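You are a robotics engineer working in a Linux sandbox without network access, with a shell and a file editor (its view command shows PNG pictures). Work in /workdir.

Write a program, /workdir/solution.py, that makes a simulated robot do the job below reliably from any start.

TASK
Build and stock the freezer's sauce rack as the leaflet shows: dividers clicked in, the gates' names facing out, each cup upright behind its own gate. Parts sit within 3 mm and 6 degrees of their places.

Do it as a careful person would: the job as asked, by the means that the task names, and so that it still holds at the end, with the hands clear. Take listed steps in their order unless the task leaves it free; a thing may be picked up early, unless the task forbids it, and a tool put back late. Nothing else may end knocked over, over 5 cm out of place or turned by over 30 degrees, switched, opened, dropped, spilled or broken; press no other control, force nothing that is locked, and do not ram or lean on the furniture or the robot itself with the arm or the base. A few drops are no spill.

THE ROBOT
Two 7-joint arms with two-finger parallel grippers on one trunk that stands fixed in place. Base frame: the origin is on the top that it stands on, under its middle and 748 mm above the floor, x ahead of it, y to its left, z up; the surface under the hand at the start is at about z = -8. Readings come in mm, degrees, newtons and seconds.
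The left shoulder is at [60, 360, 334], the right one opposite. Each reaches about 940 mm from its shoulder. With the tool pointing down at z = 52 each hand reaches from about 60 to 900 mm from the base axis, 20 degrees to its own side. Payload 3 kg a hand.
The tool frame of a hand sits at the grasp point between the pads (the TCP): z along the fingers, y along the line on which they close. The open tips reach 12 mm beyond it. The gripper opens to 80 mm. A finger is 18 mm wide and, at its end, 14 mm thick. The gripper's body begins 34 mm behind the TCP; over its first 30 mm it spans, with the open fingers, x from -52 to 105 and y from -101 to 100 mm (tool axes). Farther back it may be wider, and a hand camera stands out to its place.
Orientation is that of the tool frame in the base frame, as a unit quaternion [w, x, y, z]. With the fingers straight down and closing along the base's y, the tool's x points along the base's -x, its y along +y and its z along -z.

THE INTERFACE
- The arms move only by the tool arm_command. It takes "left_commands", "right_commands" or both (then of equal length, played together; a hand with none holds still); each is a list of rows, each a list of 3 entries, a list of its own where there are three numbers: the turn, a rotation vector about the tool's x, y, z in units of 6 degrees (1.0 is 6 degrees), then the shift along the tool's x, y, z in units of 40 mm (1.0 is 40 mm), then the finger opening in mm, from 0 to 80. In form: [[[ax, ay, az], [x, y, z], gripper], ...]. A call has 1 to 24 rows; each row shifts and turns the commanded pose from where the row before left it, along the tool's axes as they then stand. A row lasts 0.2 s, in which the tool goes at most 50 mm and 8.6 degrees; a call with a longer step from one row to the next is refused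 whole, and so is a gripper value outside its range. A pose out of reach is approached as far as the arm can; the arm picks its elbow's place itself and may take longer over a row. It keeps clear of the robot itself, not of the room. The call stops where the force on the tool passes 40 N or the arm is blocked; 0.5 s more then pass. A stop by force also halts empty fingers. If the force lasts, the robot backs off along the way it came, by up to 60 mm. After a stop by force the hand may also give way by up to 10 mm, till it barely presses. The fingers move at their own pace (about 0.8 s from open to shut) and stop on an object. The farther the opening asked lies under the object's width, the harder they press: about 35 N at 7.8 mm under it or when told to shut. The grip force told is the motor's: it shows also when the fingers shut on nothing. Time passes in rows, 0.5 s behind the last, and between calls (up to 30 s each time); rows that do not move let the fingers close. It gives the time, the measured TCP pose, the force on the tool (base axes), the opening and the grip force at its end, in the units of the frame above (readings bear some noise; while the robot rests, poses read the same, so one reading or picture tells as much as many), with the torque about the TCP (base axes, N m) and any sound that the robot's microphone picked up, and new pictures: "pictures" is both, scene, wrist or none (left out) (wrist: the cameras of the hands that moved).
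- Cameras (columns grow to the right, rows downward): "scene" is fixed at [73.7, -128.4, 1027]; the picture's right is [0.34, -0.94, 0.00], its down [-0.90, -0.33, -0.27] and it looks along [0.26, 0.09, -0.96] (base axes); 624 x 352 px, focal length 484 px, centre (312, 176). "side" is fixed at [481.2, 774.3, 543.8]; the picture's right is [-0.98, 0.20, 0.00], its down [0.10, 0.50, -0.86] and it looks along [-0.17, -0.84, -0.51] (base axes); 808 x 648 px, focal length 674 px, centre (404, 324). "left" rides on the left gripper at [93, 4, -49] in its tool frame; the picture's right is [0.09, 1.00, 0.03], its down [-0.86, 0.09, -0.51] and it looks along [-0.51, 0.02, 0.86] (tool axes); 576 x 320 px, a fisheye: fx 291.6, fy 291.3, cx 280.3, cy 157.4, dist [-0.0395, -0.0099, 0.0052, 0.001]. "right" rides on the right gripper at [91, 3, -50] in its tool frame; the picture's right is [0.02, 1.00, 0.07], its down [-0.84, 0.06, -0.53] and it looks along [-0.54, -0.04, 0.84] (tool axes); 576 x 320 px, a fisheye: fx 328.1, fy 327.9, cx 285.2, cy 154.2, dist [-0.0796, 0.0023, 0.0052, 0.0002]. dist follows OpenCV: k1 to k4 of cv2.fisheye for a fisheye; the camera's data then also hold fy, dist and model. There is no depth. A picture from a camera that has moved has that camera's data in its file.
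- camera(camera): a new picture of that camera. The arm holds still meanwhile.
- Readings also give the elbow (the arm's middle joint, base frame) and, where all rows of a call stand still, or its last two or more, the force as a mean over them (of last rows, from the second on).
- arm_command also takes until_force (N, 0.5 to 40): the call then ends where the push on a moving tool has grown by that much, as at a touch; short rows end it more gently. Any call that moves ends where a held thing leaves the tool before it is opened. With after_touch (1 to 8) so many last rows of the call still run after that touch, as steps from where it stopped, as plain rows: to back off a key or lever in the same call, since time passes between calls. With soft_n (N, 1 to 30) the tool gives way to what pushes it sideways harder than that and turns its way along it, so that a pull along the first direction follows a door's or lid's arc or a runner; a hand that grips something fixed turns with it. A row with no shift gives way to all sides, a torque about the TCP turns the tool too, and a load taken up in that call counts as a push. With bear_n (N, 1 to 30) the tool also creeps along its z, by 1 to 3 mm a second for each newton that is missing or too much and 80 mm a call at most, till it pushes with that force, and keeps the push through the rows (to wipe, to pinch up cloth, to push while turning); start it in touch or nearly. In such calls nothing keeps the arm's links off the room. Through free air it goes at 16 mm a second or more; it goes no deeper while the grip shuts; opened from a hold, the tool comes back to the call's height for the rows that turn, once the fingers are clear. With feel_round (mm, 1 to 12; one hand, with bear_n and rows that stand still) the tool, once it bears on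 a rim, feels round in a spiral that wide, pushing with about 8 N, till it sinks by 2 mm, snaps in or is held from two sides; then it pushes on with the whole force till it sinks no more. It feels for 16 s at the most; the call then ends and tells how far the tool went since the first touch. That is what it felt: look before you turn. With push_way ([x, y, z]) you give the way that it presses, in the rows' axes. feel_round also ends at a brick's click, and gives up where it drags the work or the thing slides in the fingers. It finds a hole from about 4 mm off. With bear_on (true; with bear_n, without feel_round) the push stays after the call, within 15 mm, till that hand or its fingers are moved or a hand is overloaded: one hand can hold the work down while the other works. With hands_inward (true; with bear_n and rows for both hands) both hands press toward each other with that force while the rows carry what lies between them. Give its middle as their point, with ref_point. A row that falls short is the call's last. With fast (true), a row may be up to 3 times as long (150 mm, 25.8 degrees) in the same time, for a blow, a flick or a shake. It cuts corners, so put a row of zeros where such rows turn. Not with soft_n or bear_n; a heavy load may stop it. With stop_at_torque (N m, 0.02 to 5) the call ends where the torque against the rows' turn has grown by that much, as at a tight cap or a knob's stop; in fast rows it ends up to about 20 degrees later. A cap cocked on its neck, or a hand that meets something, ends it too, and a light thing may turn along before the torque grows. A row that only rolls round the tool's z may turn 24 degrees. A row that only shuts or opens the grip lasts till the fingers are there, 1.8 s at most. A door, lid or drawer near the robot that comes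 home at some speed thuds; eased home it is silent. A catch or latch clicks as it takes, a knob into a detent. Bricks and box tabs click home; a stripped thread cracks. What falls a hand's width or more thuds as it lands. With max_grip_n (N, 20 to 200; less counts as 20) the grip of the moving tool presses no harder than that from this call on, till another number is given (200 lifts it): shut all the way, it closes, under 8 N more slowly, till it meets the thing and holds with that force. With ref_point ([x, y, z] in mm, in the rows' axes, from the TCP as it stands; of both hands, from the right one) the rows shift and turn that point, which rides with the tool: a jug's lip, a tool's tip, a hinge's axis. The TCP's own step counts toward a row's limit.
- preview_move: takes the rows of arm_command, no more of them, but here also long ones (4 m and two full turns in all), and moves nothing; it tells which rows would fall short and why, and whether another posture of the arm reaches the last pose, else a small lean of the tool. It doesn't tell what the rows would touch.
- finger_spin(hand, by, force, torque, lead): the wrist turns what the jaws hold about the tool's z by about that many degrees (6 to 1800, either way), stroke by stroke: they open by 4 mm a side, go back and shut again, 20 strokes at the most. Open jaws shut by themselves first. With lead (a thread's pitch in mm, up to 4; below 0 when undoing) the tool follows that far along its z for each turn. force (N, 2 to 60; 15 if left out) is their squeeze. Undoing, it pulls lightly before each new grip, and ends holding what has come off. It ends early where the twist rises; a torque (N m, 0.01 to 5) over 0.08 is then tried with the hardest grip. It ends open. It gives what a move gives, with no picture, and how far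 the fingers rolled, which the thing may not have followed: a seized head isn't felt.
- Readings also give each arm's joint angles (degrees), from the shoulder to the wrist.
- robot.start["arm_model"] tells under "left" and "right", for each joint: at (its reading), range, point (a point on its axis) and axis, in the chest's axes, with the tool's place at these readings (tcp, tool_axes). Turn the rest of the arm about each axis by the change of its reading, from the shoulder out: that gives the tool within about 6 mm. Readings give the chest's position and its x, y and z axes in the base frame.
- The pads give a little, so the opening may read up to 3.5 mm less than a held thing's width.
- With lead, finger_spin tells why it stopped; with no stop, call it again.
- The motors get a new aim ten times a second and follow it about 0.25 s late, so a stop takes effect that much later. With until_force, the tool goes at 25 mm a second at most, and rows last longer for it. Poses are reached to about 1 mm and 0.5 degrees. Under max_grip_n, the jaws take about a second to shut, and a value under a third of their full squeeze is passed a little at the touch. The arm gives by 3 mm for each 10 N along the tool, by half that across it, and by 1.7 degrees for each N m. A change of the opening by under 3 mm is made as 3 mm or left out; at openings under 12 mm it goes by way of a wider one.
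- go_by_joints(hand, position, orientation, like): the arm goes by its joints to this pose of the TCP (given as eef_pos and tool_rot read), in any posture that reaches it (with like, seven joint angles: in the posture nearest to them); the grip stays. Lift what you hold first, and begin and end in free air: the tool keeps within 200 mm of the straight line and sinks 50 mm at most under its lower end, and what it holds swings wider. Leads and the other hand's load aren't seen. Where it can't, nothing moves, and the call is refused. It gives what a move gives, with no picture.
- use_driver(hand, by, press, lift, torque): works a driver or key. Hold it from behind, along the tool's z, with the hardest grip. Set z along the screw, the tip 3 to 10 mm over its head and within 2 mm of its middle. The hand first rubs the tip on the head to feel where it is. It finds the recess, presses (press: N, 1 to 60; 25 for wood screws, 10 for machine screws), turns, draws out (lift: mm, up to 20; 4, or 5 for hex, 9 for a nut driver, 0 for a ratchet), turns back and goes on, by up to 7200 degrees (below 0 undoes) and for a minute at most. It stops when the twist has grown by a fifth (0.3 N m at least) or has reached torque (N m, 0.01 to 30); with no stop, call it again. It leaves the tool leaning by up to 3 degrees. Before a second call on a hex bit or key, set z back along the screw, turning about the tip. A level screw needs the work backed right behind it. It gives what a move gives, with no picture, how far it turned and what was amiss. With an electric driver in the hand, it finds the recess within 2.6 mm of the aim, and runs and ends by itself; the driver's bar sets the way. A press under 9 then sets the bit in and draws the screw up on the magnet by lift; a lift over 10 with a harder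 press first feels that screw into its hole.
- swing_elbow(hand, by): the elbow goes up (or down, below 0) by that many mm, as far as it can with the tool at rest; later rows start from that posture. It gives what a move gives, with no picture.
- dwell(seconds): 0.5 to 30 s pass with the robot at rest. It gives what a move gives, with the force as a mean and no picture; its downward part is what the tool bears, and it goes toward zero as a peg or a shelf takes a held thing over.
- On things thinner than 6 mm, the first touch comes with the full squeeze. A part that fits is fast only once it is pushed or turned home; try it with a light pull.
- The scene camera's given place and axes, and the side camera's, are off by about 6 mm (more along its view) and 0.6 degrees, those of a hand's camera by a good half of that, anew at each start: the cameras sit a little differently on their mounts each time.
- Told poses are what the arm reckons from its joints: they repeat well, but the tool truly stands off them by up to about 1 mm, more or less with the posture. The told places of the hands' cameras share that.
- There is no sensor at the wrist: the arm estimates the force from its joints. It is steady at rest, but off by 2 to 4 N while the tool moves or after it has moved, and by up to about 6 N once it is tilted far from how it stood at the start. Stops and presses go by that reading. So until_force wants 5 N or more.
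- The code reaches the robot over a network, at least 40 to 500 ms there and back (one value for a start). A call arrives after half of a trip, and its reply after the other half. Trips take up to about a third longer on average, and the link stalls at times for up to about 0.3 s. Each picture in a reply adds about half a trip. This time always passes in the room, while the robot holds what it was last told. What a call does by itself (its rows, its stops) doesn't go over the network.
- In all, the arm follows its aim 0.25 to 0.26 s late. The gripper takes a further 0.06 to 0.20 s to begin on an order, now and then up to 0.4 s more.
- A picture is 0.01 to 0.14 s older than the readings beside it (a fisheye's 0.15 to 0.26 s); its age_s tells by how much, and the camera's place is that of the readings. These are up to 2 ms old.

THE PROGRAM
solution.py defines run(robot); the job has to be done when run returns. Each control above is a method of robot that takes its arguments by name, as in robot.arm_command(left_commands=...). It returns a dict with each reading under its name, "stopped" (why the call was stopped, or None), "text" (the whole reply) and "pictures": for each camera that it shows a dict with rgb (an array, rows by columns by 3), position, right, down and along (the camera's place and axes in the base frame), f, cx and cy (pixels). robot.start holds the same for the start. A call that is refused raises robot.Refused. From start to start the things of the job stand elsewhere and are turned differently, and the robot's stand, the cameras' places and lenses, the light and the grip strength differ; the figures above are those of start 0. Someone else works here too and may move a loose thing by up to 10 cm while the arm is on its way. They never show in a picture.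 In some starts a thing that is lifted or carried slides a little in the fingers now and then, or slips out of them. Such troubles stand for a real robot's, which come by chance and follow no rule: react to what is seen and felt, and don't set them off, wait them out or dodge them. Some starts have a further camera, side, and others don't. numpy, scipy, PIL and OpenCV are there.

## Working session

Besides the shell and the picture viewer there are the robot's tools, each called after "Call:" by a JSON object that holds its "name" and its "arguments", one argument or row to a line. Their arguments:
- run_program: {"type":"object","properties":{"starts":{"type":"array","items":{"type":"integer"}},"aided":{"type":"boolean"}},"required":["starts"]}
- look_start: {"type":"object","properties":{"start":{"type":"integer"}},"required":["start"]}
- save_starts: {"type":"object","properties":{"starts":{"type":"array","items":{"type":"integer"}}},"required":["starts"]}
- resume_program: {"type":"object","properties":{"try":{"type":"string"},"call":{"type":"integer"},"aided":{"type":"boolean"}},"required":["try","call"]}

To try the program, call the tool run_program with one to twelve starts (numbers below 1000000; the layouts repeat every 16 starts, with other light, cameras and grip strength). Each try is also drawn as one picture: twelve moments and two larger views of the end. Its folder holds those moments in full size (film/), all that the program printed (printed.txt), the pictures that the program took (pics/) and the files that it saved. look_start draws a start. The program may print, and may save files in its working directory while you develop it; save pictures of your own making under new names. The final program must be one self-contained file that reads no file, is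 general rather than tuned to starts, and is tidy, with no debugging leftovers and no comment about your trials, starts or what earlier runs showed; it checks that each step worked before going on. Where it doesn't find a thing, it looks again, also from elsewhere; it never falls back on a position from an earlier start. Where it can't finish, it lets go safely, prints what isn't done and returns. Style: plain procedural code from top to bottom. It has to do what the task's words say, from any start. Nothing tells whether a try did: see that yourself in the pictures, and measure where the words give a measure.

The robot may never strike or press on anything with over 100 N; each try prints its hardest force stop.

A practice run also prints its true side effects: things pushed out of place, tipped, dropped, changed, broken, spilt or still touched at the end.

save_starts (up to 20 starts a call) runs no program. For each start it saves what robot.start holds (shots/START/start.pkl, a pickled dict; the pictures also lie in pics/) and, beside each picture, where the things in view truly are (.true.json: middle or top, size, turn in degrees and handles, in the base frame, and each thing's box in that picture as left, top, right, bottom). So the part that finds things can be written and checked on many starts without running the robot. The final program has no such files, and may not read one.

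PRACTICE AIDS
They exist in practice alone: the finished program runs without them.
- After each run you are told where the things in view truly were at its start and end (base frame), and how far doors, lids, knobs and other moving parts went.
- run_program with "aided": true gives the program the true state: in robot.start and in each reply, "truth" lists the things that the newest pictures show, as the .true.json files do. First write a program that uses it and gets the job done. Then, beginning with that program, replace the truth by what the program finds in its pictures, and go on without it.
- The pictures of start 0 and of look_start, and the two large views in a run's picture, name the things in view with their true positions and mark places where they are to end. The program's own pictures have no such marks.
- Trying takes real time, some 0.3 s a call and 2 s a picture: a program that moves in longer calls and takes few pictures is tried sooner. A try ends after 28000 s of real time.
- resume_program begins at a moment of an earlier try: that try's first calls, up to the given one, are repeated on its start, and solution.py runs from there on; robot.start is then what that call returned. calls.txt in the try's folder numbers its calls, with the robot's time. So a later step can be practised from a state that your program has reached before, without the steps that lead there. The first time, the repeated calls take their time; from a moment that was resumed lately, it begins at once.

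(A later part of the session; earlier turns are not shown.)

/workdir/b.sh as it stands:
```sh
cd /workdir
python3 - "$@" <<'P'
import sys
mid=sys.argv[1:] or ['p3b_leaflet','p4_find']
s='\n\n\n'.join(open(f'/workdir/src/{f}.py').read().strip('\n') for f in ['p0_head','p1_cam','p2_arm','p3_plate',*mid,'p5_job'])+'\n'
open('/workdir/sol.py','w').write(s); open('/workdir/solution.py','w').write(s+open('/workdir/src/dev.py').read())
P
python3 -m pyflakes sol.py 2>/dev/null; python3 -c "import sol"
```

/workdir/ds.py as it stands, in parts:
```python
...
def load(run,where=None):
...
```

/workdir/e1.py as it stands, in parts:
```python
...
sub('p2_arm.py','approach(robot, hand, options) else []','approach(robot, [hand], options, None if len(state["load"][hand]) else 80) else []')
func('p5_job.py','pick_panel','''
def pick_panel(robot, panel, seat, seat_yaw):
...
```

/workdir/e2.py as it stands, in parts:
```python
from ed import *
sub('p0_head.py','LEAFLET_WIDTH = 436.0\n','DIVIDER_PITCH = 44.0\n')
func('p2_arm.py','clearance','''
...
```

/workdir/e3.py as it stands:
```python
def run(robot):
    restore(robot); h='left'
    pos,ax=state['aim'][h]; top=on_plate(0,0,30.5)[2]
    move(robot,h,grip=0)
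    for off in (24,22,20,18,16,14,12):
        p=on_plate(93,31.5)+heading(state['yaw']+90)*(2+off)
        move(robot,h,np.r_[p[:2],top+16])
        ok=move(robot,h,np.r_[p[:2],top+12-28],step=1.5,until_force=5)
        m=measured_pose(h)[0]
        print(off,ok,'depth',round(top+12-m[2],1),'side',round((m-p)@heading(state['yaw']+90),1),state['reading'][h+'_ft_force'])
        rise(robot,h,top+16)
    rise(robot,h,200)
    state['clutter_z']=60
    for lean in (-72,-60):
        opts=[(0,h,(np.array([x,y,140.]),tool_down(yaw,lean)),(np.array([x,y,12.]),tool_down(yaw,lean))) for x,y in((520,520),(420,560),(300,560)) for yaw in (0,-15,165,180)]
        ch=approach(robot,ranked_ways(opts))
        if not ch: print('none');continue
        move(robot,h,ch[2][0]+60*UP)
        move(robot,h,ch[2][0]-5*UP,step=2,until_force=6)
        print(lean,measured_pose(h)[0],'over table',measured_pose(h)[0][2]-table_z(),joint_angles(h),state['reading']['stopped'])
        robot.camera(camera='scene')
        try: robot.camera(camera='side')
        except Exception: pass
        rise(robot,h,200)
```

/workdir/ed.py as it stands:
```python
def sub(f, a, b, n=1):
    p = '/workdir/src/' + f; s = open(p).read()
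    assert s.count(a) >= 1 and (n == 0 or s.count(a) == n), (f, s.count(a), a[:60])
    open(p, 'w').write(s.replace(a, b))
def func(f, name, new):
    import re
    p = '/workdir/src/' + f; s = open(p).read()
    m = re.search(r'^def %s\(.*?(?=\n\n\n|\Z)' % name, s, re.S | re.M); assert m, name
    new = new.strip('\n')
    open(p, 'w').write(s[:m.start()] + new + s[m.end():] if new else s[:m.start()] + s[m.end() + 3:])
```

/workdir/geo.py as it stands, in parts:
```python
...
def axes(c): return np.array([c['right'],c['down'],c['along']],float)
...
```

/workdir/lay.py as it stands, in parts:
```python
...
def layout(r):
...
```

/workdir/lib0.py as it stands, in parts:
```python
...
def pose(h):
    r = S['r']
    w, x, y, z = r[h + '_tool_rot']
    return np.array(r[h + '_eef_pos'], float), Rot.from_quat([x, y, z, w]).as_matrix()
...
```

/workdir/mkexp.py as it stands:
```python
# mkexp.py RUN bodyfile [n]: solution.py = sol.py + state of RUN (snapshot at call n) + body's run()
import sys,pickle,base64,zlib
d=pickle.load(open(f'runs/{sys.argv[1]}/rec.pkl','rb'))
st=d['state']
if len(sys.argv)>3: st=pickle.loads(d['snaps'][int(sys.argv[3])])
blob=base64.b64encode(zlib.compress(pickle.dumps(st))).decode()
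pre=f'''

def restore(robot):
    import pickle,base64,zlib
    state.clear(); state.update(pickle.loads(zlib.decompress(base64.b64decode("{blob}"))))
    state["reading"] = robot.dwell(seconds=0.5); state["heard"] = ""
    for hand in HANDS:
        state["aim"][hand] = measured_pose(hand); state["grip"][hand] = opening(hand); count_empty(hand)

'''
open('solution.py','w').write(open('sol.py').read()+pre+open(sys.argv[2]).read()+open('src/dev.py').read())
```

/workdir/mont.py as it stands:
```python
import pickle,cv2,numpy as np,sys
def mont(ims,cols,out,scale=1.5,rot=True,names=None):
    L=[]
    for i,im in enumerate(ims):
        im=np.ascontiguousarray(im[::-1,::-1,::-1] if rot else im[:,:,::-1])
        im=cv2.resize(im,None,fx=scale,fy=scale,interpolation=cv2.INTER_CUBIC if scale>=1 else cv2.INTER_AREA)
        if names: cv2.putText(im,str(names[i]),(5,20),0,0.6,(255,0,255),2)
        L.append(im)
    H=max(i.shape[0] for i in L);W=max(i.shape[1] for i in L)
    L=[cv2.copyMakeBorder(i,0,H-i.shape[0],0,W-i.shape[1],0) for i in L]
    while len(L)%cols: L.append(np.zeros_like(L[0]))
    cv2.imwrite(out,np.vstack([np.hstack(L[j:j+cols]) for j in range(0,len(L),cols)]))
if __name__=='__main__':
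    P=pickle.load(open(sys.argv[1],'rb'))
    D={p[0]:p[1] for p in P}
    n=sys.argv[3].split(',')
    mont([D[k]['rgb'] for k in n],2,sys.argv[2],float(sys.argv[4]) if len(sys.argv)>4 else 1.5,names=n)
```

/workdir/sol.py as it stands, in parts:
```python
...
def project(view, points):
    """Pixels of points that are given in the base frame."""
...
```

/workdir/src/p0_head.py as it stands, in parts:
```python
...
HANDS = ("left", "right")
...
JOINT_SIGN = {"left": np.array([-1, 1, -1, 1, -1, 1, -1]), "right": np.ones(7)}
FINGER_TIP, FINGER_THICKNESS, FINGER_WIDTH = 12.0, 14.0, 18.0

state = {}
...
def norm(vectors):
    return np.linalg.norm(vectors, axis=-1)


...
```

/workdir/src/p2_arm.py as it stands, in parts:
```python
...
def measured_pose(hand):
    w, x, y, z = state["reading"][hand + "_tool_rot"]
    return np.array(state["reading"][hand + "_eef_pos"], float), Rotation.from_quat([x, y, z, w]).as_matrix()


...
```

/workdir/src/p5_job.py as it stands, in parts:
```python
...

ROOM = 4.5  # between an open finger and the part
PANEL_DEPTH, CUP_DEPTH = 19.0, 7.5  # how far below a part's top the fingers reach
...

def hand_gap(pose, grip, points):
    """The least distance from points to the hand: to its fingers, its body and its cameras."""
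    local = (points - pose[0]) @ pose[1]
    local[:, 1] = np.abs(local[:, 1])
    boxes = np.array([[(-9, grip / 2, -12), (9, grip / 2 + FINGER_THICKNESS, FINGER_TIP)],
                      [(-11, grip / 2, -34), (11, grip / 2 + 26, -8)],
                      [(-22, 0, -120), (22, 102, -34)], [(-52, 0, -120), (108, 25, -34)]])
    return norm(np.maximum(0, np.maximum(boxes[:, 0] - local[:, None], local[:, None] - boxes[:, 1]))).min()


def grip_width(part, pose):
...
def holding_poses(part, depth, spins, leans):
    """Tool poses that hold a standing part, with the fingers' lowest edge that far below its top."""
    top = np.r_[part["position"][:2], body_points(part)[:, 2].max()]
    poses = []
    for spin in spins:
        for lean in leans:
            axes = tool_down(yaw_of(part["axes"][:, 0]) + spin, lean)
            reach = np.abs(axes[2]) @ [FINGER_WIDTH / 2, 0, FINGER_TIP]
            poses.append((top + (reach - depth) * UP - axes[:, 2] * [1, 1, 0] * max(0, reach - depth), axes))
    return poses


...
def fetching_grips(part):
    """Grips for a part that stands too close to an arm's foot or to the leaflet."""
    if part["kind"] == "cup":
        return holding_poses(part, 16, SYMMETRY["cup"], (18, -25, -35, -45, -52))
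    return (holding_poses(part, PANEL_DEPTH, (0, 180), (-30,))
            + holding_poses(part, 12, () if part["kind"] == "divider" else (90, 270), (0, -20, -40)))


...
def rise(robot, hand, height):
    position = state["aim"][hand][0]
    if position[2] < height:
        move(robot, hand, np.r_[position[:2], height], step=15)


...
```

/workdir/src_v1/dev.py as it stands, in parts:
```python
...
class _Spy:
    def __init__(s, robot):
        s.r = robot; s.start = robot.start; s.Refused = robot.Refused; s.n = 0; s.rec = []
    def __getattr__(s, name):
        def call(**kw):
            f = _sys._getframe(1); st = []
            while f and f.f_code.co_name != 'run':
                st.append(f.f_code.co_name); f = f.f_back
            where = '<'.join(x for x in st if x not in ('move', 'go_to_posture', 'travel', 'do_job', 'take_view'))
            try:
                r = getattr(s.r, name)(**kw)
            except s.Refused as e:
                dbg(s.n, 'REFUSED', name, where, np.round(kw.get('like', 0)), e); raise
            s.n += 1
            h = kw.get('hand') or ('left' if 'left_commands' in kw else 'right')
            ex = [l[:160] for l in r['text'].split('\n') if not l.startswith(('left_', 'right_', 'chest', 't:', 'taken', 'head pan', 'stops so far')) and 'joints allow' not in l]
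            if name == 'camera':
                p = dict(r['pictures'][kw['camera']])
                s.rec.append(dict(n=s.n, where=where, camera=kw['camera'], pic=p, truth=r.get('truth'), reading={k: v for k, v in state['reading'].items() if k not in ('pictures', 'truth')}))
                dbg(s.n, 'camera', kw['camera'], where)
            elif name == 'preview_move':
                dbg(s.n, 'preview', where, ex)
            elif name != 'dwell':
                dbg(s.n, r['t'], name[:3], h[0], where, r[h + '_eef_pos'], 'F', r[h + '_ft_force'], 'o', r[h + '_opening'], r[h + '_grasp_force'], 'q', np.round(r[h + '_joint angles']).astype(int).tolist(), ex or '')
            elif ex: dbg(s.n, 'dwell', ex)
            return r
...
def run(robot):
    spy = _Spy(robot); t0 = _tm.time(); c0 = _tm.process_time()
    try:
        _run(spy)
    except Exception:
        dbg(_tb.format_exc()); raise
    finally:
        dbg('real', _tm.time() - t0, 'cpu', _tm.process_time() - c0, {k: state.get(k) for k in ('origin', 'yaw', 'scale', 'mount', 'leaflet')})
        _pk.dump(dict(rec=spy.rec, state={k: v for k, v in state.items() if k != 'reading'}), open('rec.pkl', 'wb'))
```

Call:
{"name": "resume_program", "arguments": {
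  "try": "010_start6",
  "call": 170
}}

```text
start 6: the program crashed; ended at 291 s after 24 calls; force stops 0; side effects: none; picture: runs/011_start6/film.png
truly, at the start (base frame, mm): red marinara gate middle [562.0, -234.0, 25.0], turned -108.0 degrees; black back stop middle [586.0, -160.0, 32.0], turned 72.0 degrees; red marinara cup middle [292.0, -227.0, 20.0], turned -78.0 degrees; red marinara cup middle [186.0, -79.0, 20.0], turned -41.0 degrees; red marinara cup middle [360.0, -143.0, 20.0], turned -33.0 degrees; yellow alfredo gate middle [483.0, -290.0, 25.0], turned -108.0 degrees; black back stop middle [530.0, -142.0, 32.0], turned 72.0 degrees; yellow alfredo cup middle [230.0, -261.0, 20.0], turned 4.0 degrees; green pesto gate middle [506.0, -216.0, 25.0], turned -108.0 degrees; black back stop middle [538.0, -308.0, 32.0], turned 72.0 degrees; green pesto cup middle [365.0, -216.0, 20.0], turned -95.0 degrees; green pesto cup middle [323.0, -347.0, 20.0], turned 36.0 degrees; white divider middle [288.0, 373.0, 24.0], turned 116.0 degrees; white divider middle [307.0, 332.0, 24.0], turned 116.0 degrees; white divider middle [327.0, 292.0, 24.0], turned 116.0 degrees; white divider middle [347.0, 252.0, 24.0], turned 116.0 degrees
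truly, at the end (base frame, mm): red marinara gate middle [562.0, -234.0, 25.0], turned -108.0 degrees; black back stop middle [586.0, -160.0, 32.0], turned 72.0 degrees; red marinara cup middle [292.0, -227.0, 20.0], turned -78.0 degrees; red marinara cup middle [186.0, -79.0, 20.0], turned -41.0 degrees; red marinara cup middle [360.0, -143.0, 20.0], turned -33.0 degrees; yellow alfredo gate middle [483.0, -290.0, 25.0], turned -108.0 degrees; black back stop middle [530.0, -142.0, 32.0], turned 72.0 degrees; yellow alfredo cup middle [230.0, -261.0, 20.0], turned 4.0 degrees; green pesto gate middle [506.0, -216.0, 25.0], turned -108.0 degrees; black back stop middle [538.0, -308.0, 32.0], turned 72.0 degrees; green pesto cup middle [365.0, -216.0, 20.0], turned -95.0 degrees; green pesto cup middle [323.0, -347.0, 20.0], turned 36.0 degrees; white divider middle [288.0, 373.0, 24.0], turned 116.0 degrees; white divider middle [345.0, 47.0, 24.0], turned -80.0 degrees; white divider middle [356.0, -16.0, 24.0], turned 100.0 degrees; white divider middle [368.0, -79.0, 24.0], turned 100.0 degrees
24 True depth 28.6 side 0.0 [-0.5, -0.1, 2.4]
22 True depth 29.5 side -0.5 [-0.9, -0.6, 0.5]
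20 False depth 27.0 side -0.5 [-1.6, -1.1, 2.1]
18 False depth 24.0 side -0.2 [-0.7, -0.7, 1.0]
16 False depth 21.8 side 0.5 [0.4, -1.1, 2.7]
14 False depth 17.8 side -0.2 [-0.9, -1.0, 0.6]
12 False depth -0.1 side 0.5 [-1.8, -1.6, 0.0]
Traceback (most recent call last):
  File "solution.py", line 1292, in run
    _run(spy)
    ~~~~^^^^^
  File "solution.py", line 1242, in run
    ch=approach(robot,ranked_ways(opts))
                      ~~~~~~~~~~~^^^^^^
  File "solution.py", line 302, in ranked_ways
    joints, costs = usable_postures(hand, high, True)
                    ~~~~~~~~~~~~~~~^^^^^^^^^^^^^^^^^^
  File "solution.py", line 318, in usable_postures
    gaps = clearance(hand, joints, travelling)
  File "solution.py", line 247, in clearance
    gaps = [gap_to_leaflet(centres) - 5, 680 - np.abs(centres[..., 1]), centres[..., 0] + 140,
            ~~~~~~~~~~~~~~^^^^^^^^^
  File "solution.py", line 261, in gap_to_leaflet
    foot, yaw, slope, width = state["leaflet"]
    ^^^^^^^^^^^^^^^^^^^^^^^
ValueError: not enough values to unpack (expected 4, got 3)
```

```bash
cd /workdir && python3 - <<'E'
from lay import *
layout('010_start6');f,y,s,w=state['leaflet']
t=open('e3.py').read()
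a=t.index("    for off in");b=t.index("    rise(robot,h,200)")
open('e3.py','w').write(t[:a]+f"    state['leaflet']=(np.array({f.tolist()}),{y},{s},{w})\n"+t[b:])
E
python3 mkexp.py 010_start6 e3.py
```

```text
(no output)
```

Call:
{"name": "resume_program", "arguments": {
  "try": "010_start6",
  "call": 170
}}

```text
start 6: the program ran to its end; ended at 272 s after 19 calls; force stops 0; side effects: none; picture: runs/012_start6/film.png
truly, at the start (base frame, mm): red marinara gate middle [562.0, -234.0, 25.0], turned -108.0 degrees; black back stop middle [586.0, -160.0, 32.0], turned 72.0 degrees; red marinara cup middle [292.0, -227.0, 20.0], turned -78.0 degrees; red marinara cup middle [186.0, -79.0, 20.0], turned -41.0 degrees; red marinara cup middle [360.0, -143.0, 20.0], turned -33.0 degrees; yellow alfredo gate middle [483.0, -290.0, 25.0], turned -108.0 degrees; black back stop middle [530.0, -142.0, 32.0], turned 72.0 degrees; yellow alfredo cup middle [230.0, -261.0, 20.0], turned 4.0 degrees; green pesto gate middle [506.0, -216.0, 25.0], turned -108.0 degrees; black back stop middle [538.0, -308.0, 32.0], turned 72.0 degrees; green pesto cup middle [365.0, -216.0, 20.0], turned -95.0 degrees; green pesto cup middle [323.0, -347.0, 20.0], turned 36.0 degrees; white divider middle [288.0, 373.0, 24.0], turned 116.0 degrees; white divider middle [307.0, 332.0, 24.0], turned 116.0 degrees; white divider middle [327.0, 292.0, 24.0], turned 116.0 degrees; white divider middle [347.0, 252.0, 24.0], turned 116.0 degrees
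truly, at the end (base frame, mm): red marinara gate middle [562.0, -234.0, 25.0], turned -108.0 degrees; black back stop middle [586.0, -160.0, 32.0], turned 72.0 degrees; red marinara cup middle [292.0, -227.0, 20.0], turned -78.0 degrees; red marinara cup middle [186.0, -79.0, 20.0], turned -41.0 degrees; red marinara cup middle [360.0, -143.0, 20.0], turned -33.0 degrees; yellow alfredo gate middle [483.0, -290.0, 25.0], turned -108.0 degrees; black back stop middle [530.0, -142.0, 32.0], turned 72.0 degrees; yellow alfredo cup middle [230.0, -261.0, 20.0], turned 4.0 degrees; green pesto gate middle [506.0, -216.0, 25.0], turned -108.0 degrees; black back stop middle [538.0, -308.0, 32.0], turned 72.0 degrees; green pesto cup middle [365.0, -216.0, 20.0], turned -95.0 degrees; green pesto cup middle [323.0, -347.0, 20.0], turned 36.0 degrees; white divider middle [288.0, 373.0, 24.0], turned 116.0 degrees; white divider middle [345.0, 47.0, 24.0], turned -80.0 degrees; white divider middle [356.0, -16.0, 24.0], turned 100.0 degrees; white divider middle [368.0, -79.0, 24.0], turned 100.0 degrees
-72 [300.  560.4  34.9] over table 35.00596899281908 [-11.1  37.3  -8.1 129.9 -29.3  80.5 -11.1] stopped in row 21 (left hand): the force on the tool changed by as much as was asked; the commanded pose now lies on the row's line, as far along as the tool got
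-60 [299.5 559.9  21.9] over table 22.00596899281908 [-12.2  32.1  -9.4 136.6 -29.5  67.  -11.5] stopped in row 3 (left hand): the force on the tool changed by as much as was asked; the commanded pose now lies on the row's line, as far along as the tool got
```

```bash
cd /workdir && ls runs/012_start6/pics runs/012_start6/film; python3 - <<'E'
from PIL import Image
import glob,pickle,numpy as np
from mont import mont
R=pickle.load(open('runs/012_start6/rec.pkl','rb'))['rec']
ims=[r['pic']['rgb'] for r in R[:2]]
im=np.array(Image.open('start0/pics/000_side.png').convert('RGB'))
mont(ims,2,'v/a.png',1.1,rot=False)
E
```

```text
runs/012_start6/film:
00_238s.png
01_238s.png
02_254s.png
03_254s.png
04_255s.png
05_255s.png
06_268s.png
07_268s.png
08_269s.png
09_269s.png
10_272s.png
11_272s.png

runs/012_start6/pics:
211_scene.json
211_scene.png
212_side.json
212_side.png
220_scene.json
220_scene.png
221_side.json
221_side.png
```

View /workdir/v/a.png

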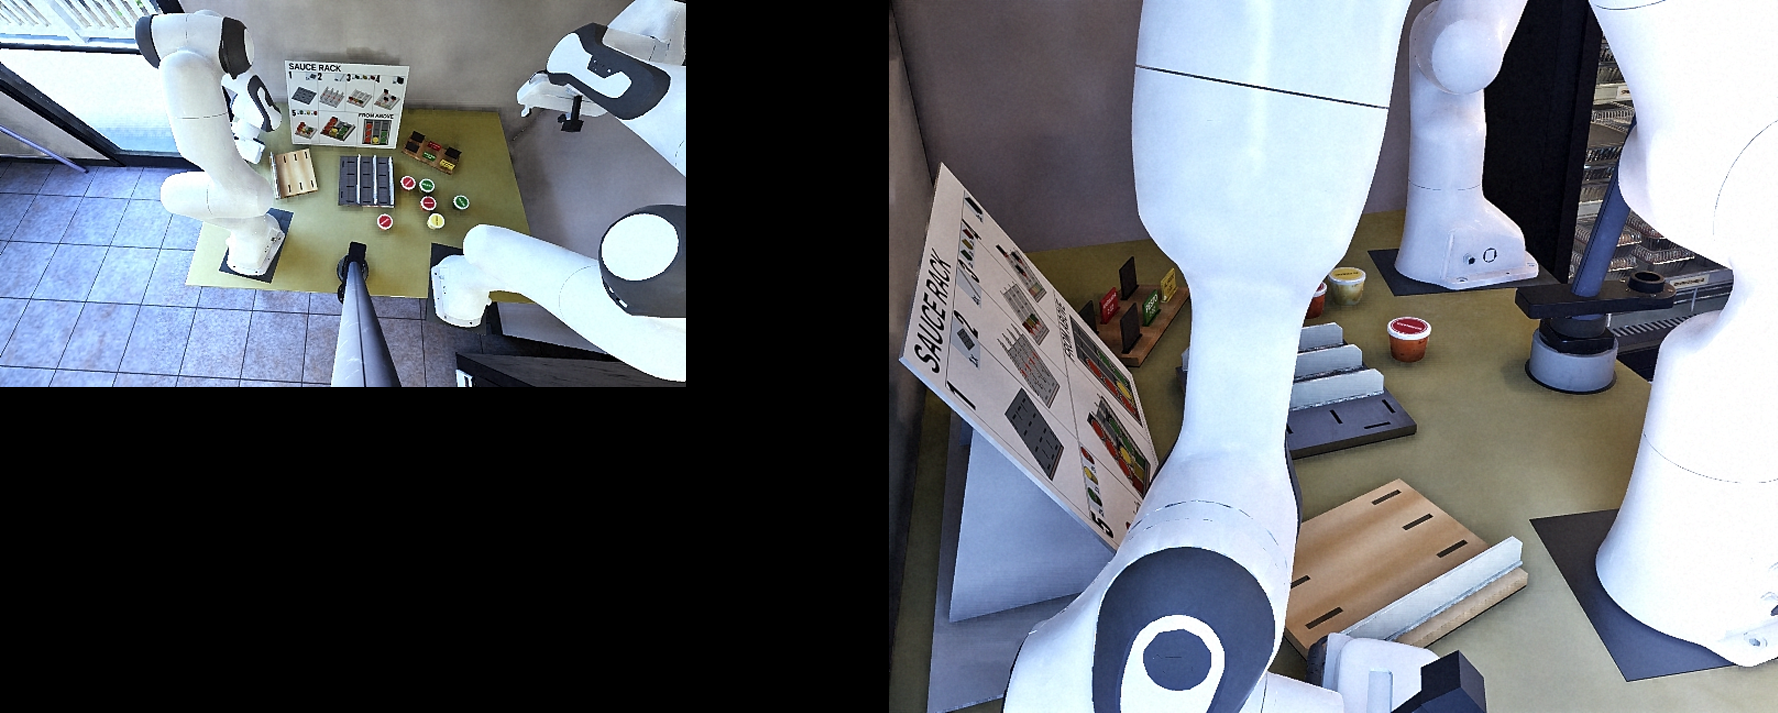

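```bash
cd /workdir && python3 - <<'E'
from ds import *
ims=[]
for s in (0,1,4,13,6,9,12,2,3):
    S=pickle.load(open(f'shots/{s}/start.pkl','rb'))
    if 'side' not in S['pictures']: continue
    p=S['pictures']['side'];v=dict(p,position=np.array(p['position'],float),axes=np.array([p['right'],p['down'],p['along']],float));state['reading']=S
    for h in HANDS:
        pos,ax=measured_pose(h);im=cv2.resize(p['rgb'],None,fx=2,fy=2,interpolation=cv2.INTER_CUBIC)
        P=lambda q:(project(v,pos+ax@np.array(q,float))*2).astype(int).tolist()
        for a,b,c in (((-52,-100,-45),(-52,100,-45),(255,0,0)),((0,-100,-34),(0,100,-34),(0,255,0)),((0,0,0),(0,0,-100),(0,0,255))): cv2.line(im,P(a),P(b),c,1)
        x,y=P((0,0,-60))
        if 250<x<im.shape[1]-250 and 100<y: ims.append(im[max(0,y-200):y+200,x-250:x+250])
mont(ims[:6],3,'v/a.png',1,rot=False)
E
```

```text
(no output)
```

View /workdir/v/a.png

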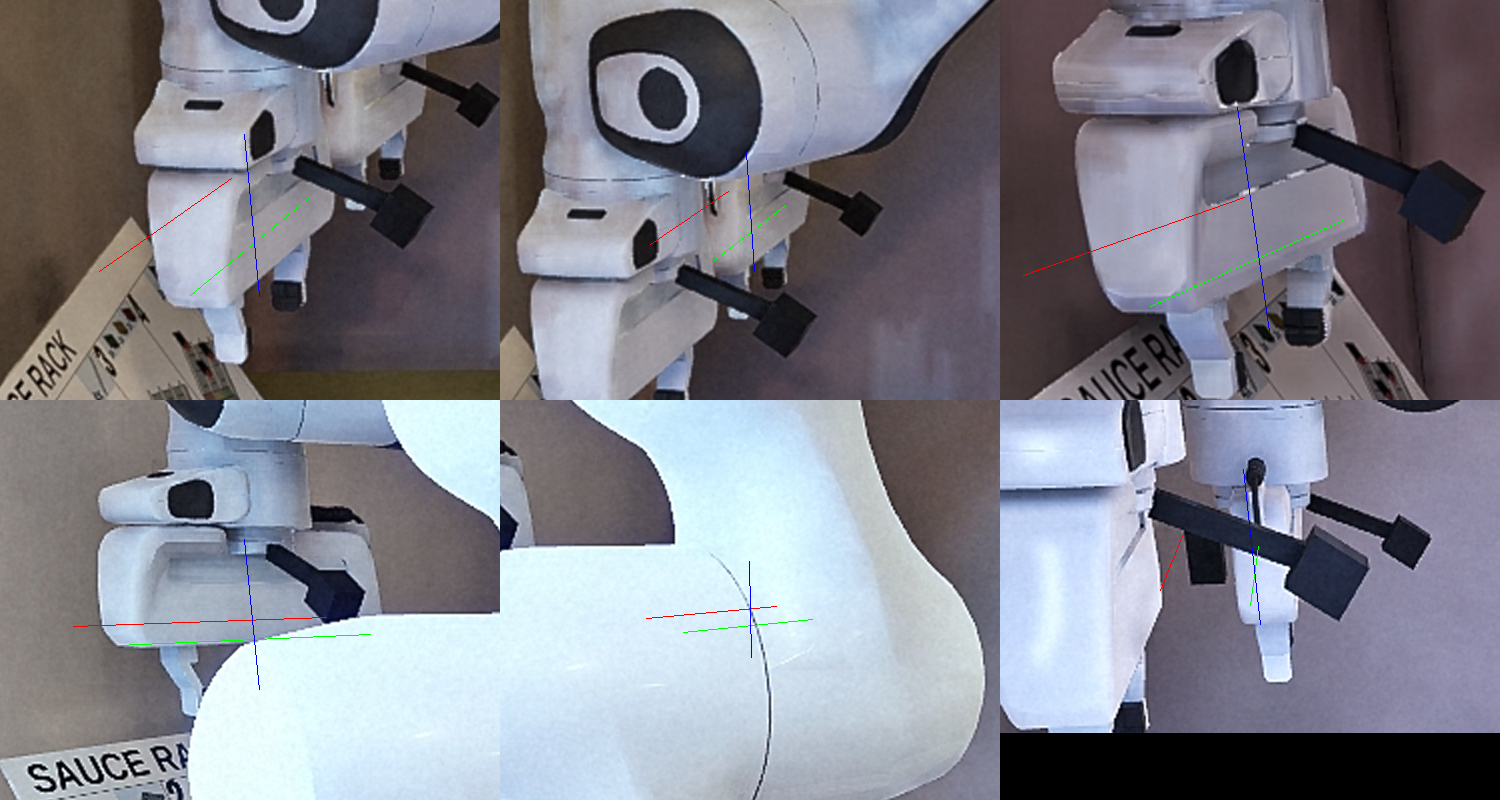

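```bash
cd /workdir && python3 - <<'E'
from ed import *
f='p5_job.py'
func(f,'hand_gap','''
def hand_gap(pose, grip, points):
    """The least distance from points to the hand: to its tapering fingers, its body and what is mounted on it."""
    local = (points - pose[0]) @ pose[1]
    local[:, 1] = np.abs(local[:, 1])
    boxes = np.array([[(-FINGER_WIDTH / 2, grip / 2, -34), (FINGER_WIDTH / 2, grip / 2 + thickness, end)]
                      for thickness, end in ((14, FINGER_TIP), (17, -7), (20, -12), (23, -16), (26, -21))]
                     + [[(-24, 0, -120), (24, 102, -34)], [(-52, 0, -120), (112, 24, -42)]])
    return norm(np.maximum(0, np.maximum(boxes[:, 0] - local[:, None], local[:, None] - boxes[:, 1]))).min()
''')
sub(f,"- axes[:, 2] * [1, 1, 0] * max(0, reach - depth), axes))","- axes[:, 2] * [1, 1, 0] * FINGER_TIP / 2, axes))")
sub('p0_head.py','FINGER_TIP, FINGER_THICKNESS, FINGER_WIDTH = 12.0, 14.0, 18.0','FINGER_TIP, FINGER_WIDTH = 12.0, 18.0')
sub(f,'holding_poses(part, 12, () if part["kind"] == "divider" else (90, 270), (0, -20, -40))','holding_poses(part, 9, () if part["kind"] == "divider" else (90, 270), (0, -15, -30))')
sub(f,'ROOM = 4.5','ROOM = 4.1')
E
./b.sh; python3 t2.py 010_start1 010_start4 010_start13 009_start0 009_start5 010_start7
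```

```text
1: dR9 dR10 dR12 dR18 gR9 gR5 FETCHgR21 gR8 sL6 sR4 sR4 cL44 cL29 cL48 cL35 cL43 cL51 t 21
4: dR9 dR10 dR14 dR33 gR5 gR5 FETCHgR53 gR6 sR5 sR7 sR4 cR38 cL33 cL50 cR28 cL41 cR55/-10 t 20
13: dR9 dR9 dR12 dR21 gR6 gR5 FETCHgR3 gL14 sR5 sR4 sR4 cL65/10 cL31 cL73/10 cL36 cR36 cR36 t 20
0: dR4 dR15 dR8 dR10 gR34/-10 gR5 gR10 sR5 sR5 FETCHsR3 sR13 cL42 cL29 cL65/-10 cR28 cL44 cR53/-10 t 23
5: dR8 dL15 dL6 dL5 gR6 gR25 gR50/-10 sR28/8 sR10 sR12 cL51 cL51/10 cR85/-10 cL30 cL47 FETCHcR105/-45 cL47 t 27
7: dR16 dR8 dR9 dR10 gR9 gR14 gL14 sR12 sR4 sR4 cR98/-10 cL52/10 cL66/10 cL33 cL52 FETCHcR107/-45 cL47 t 19
```

```bash
cd /workdir && python3 - <<'E'
from ed import *
sub('dev.py',"s.n = 0; s.rec = []","s.n = 0; s.rec = []; s.snaps = {}")
sub('dev.py',"            try:\n                r = getattr","            s.snaps[s.n] = _pk.dumps({k: v for k, v in state.items() if k != 'reading'})\n            try:\n                r = getattr")
sub('dev.py',"dict(rec=spy.rec,","dict(rec=spy.rec, snaps=spy.snaps,")
E
./b.sh
```

```text
(no output)
```

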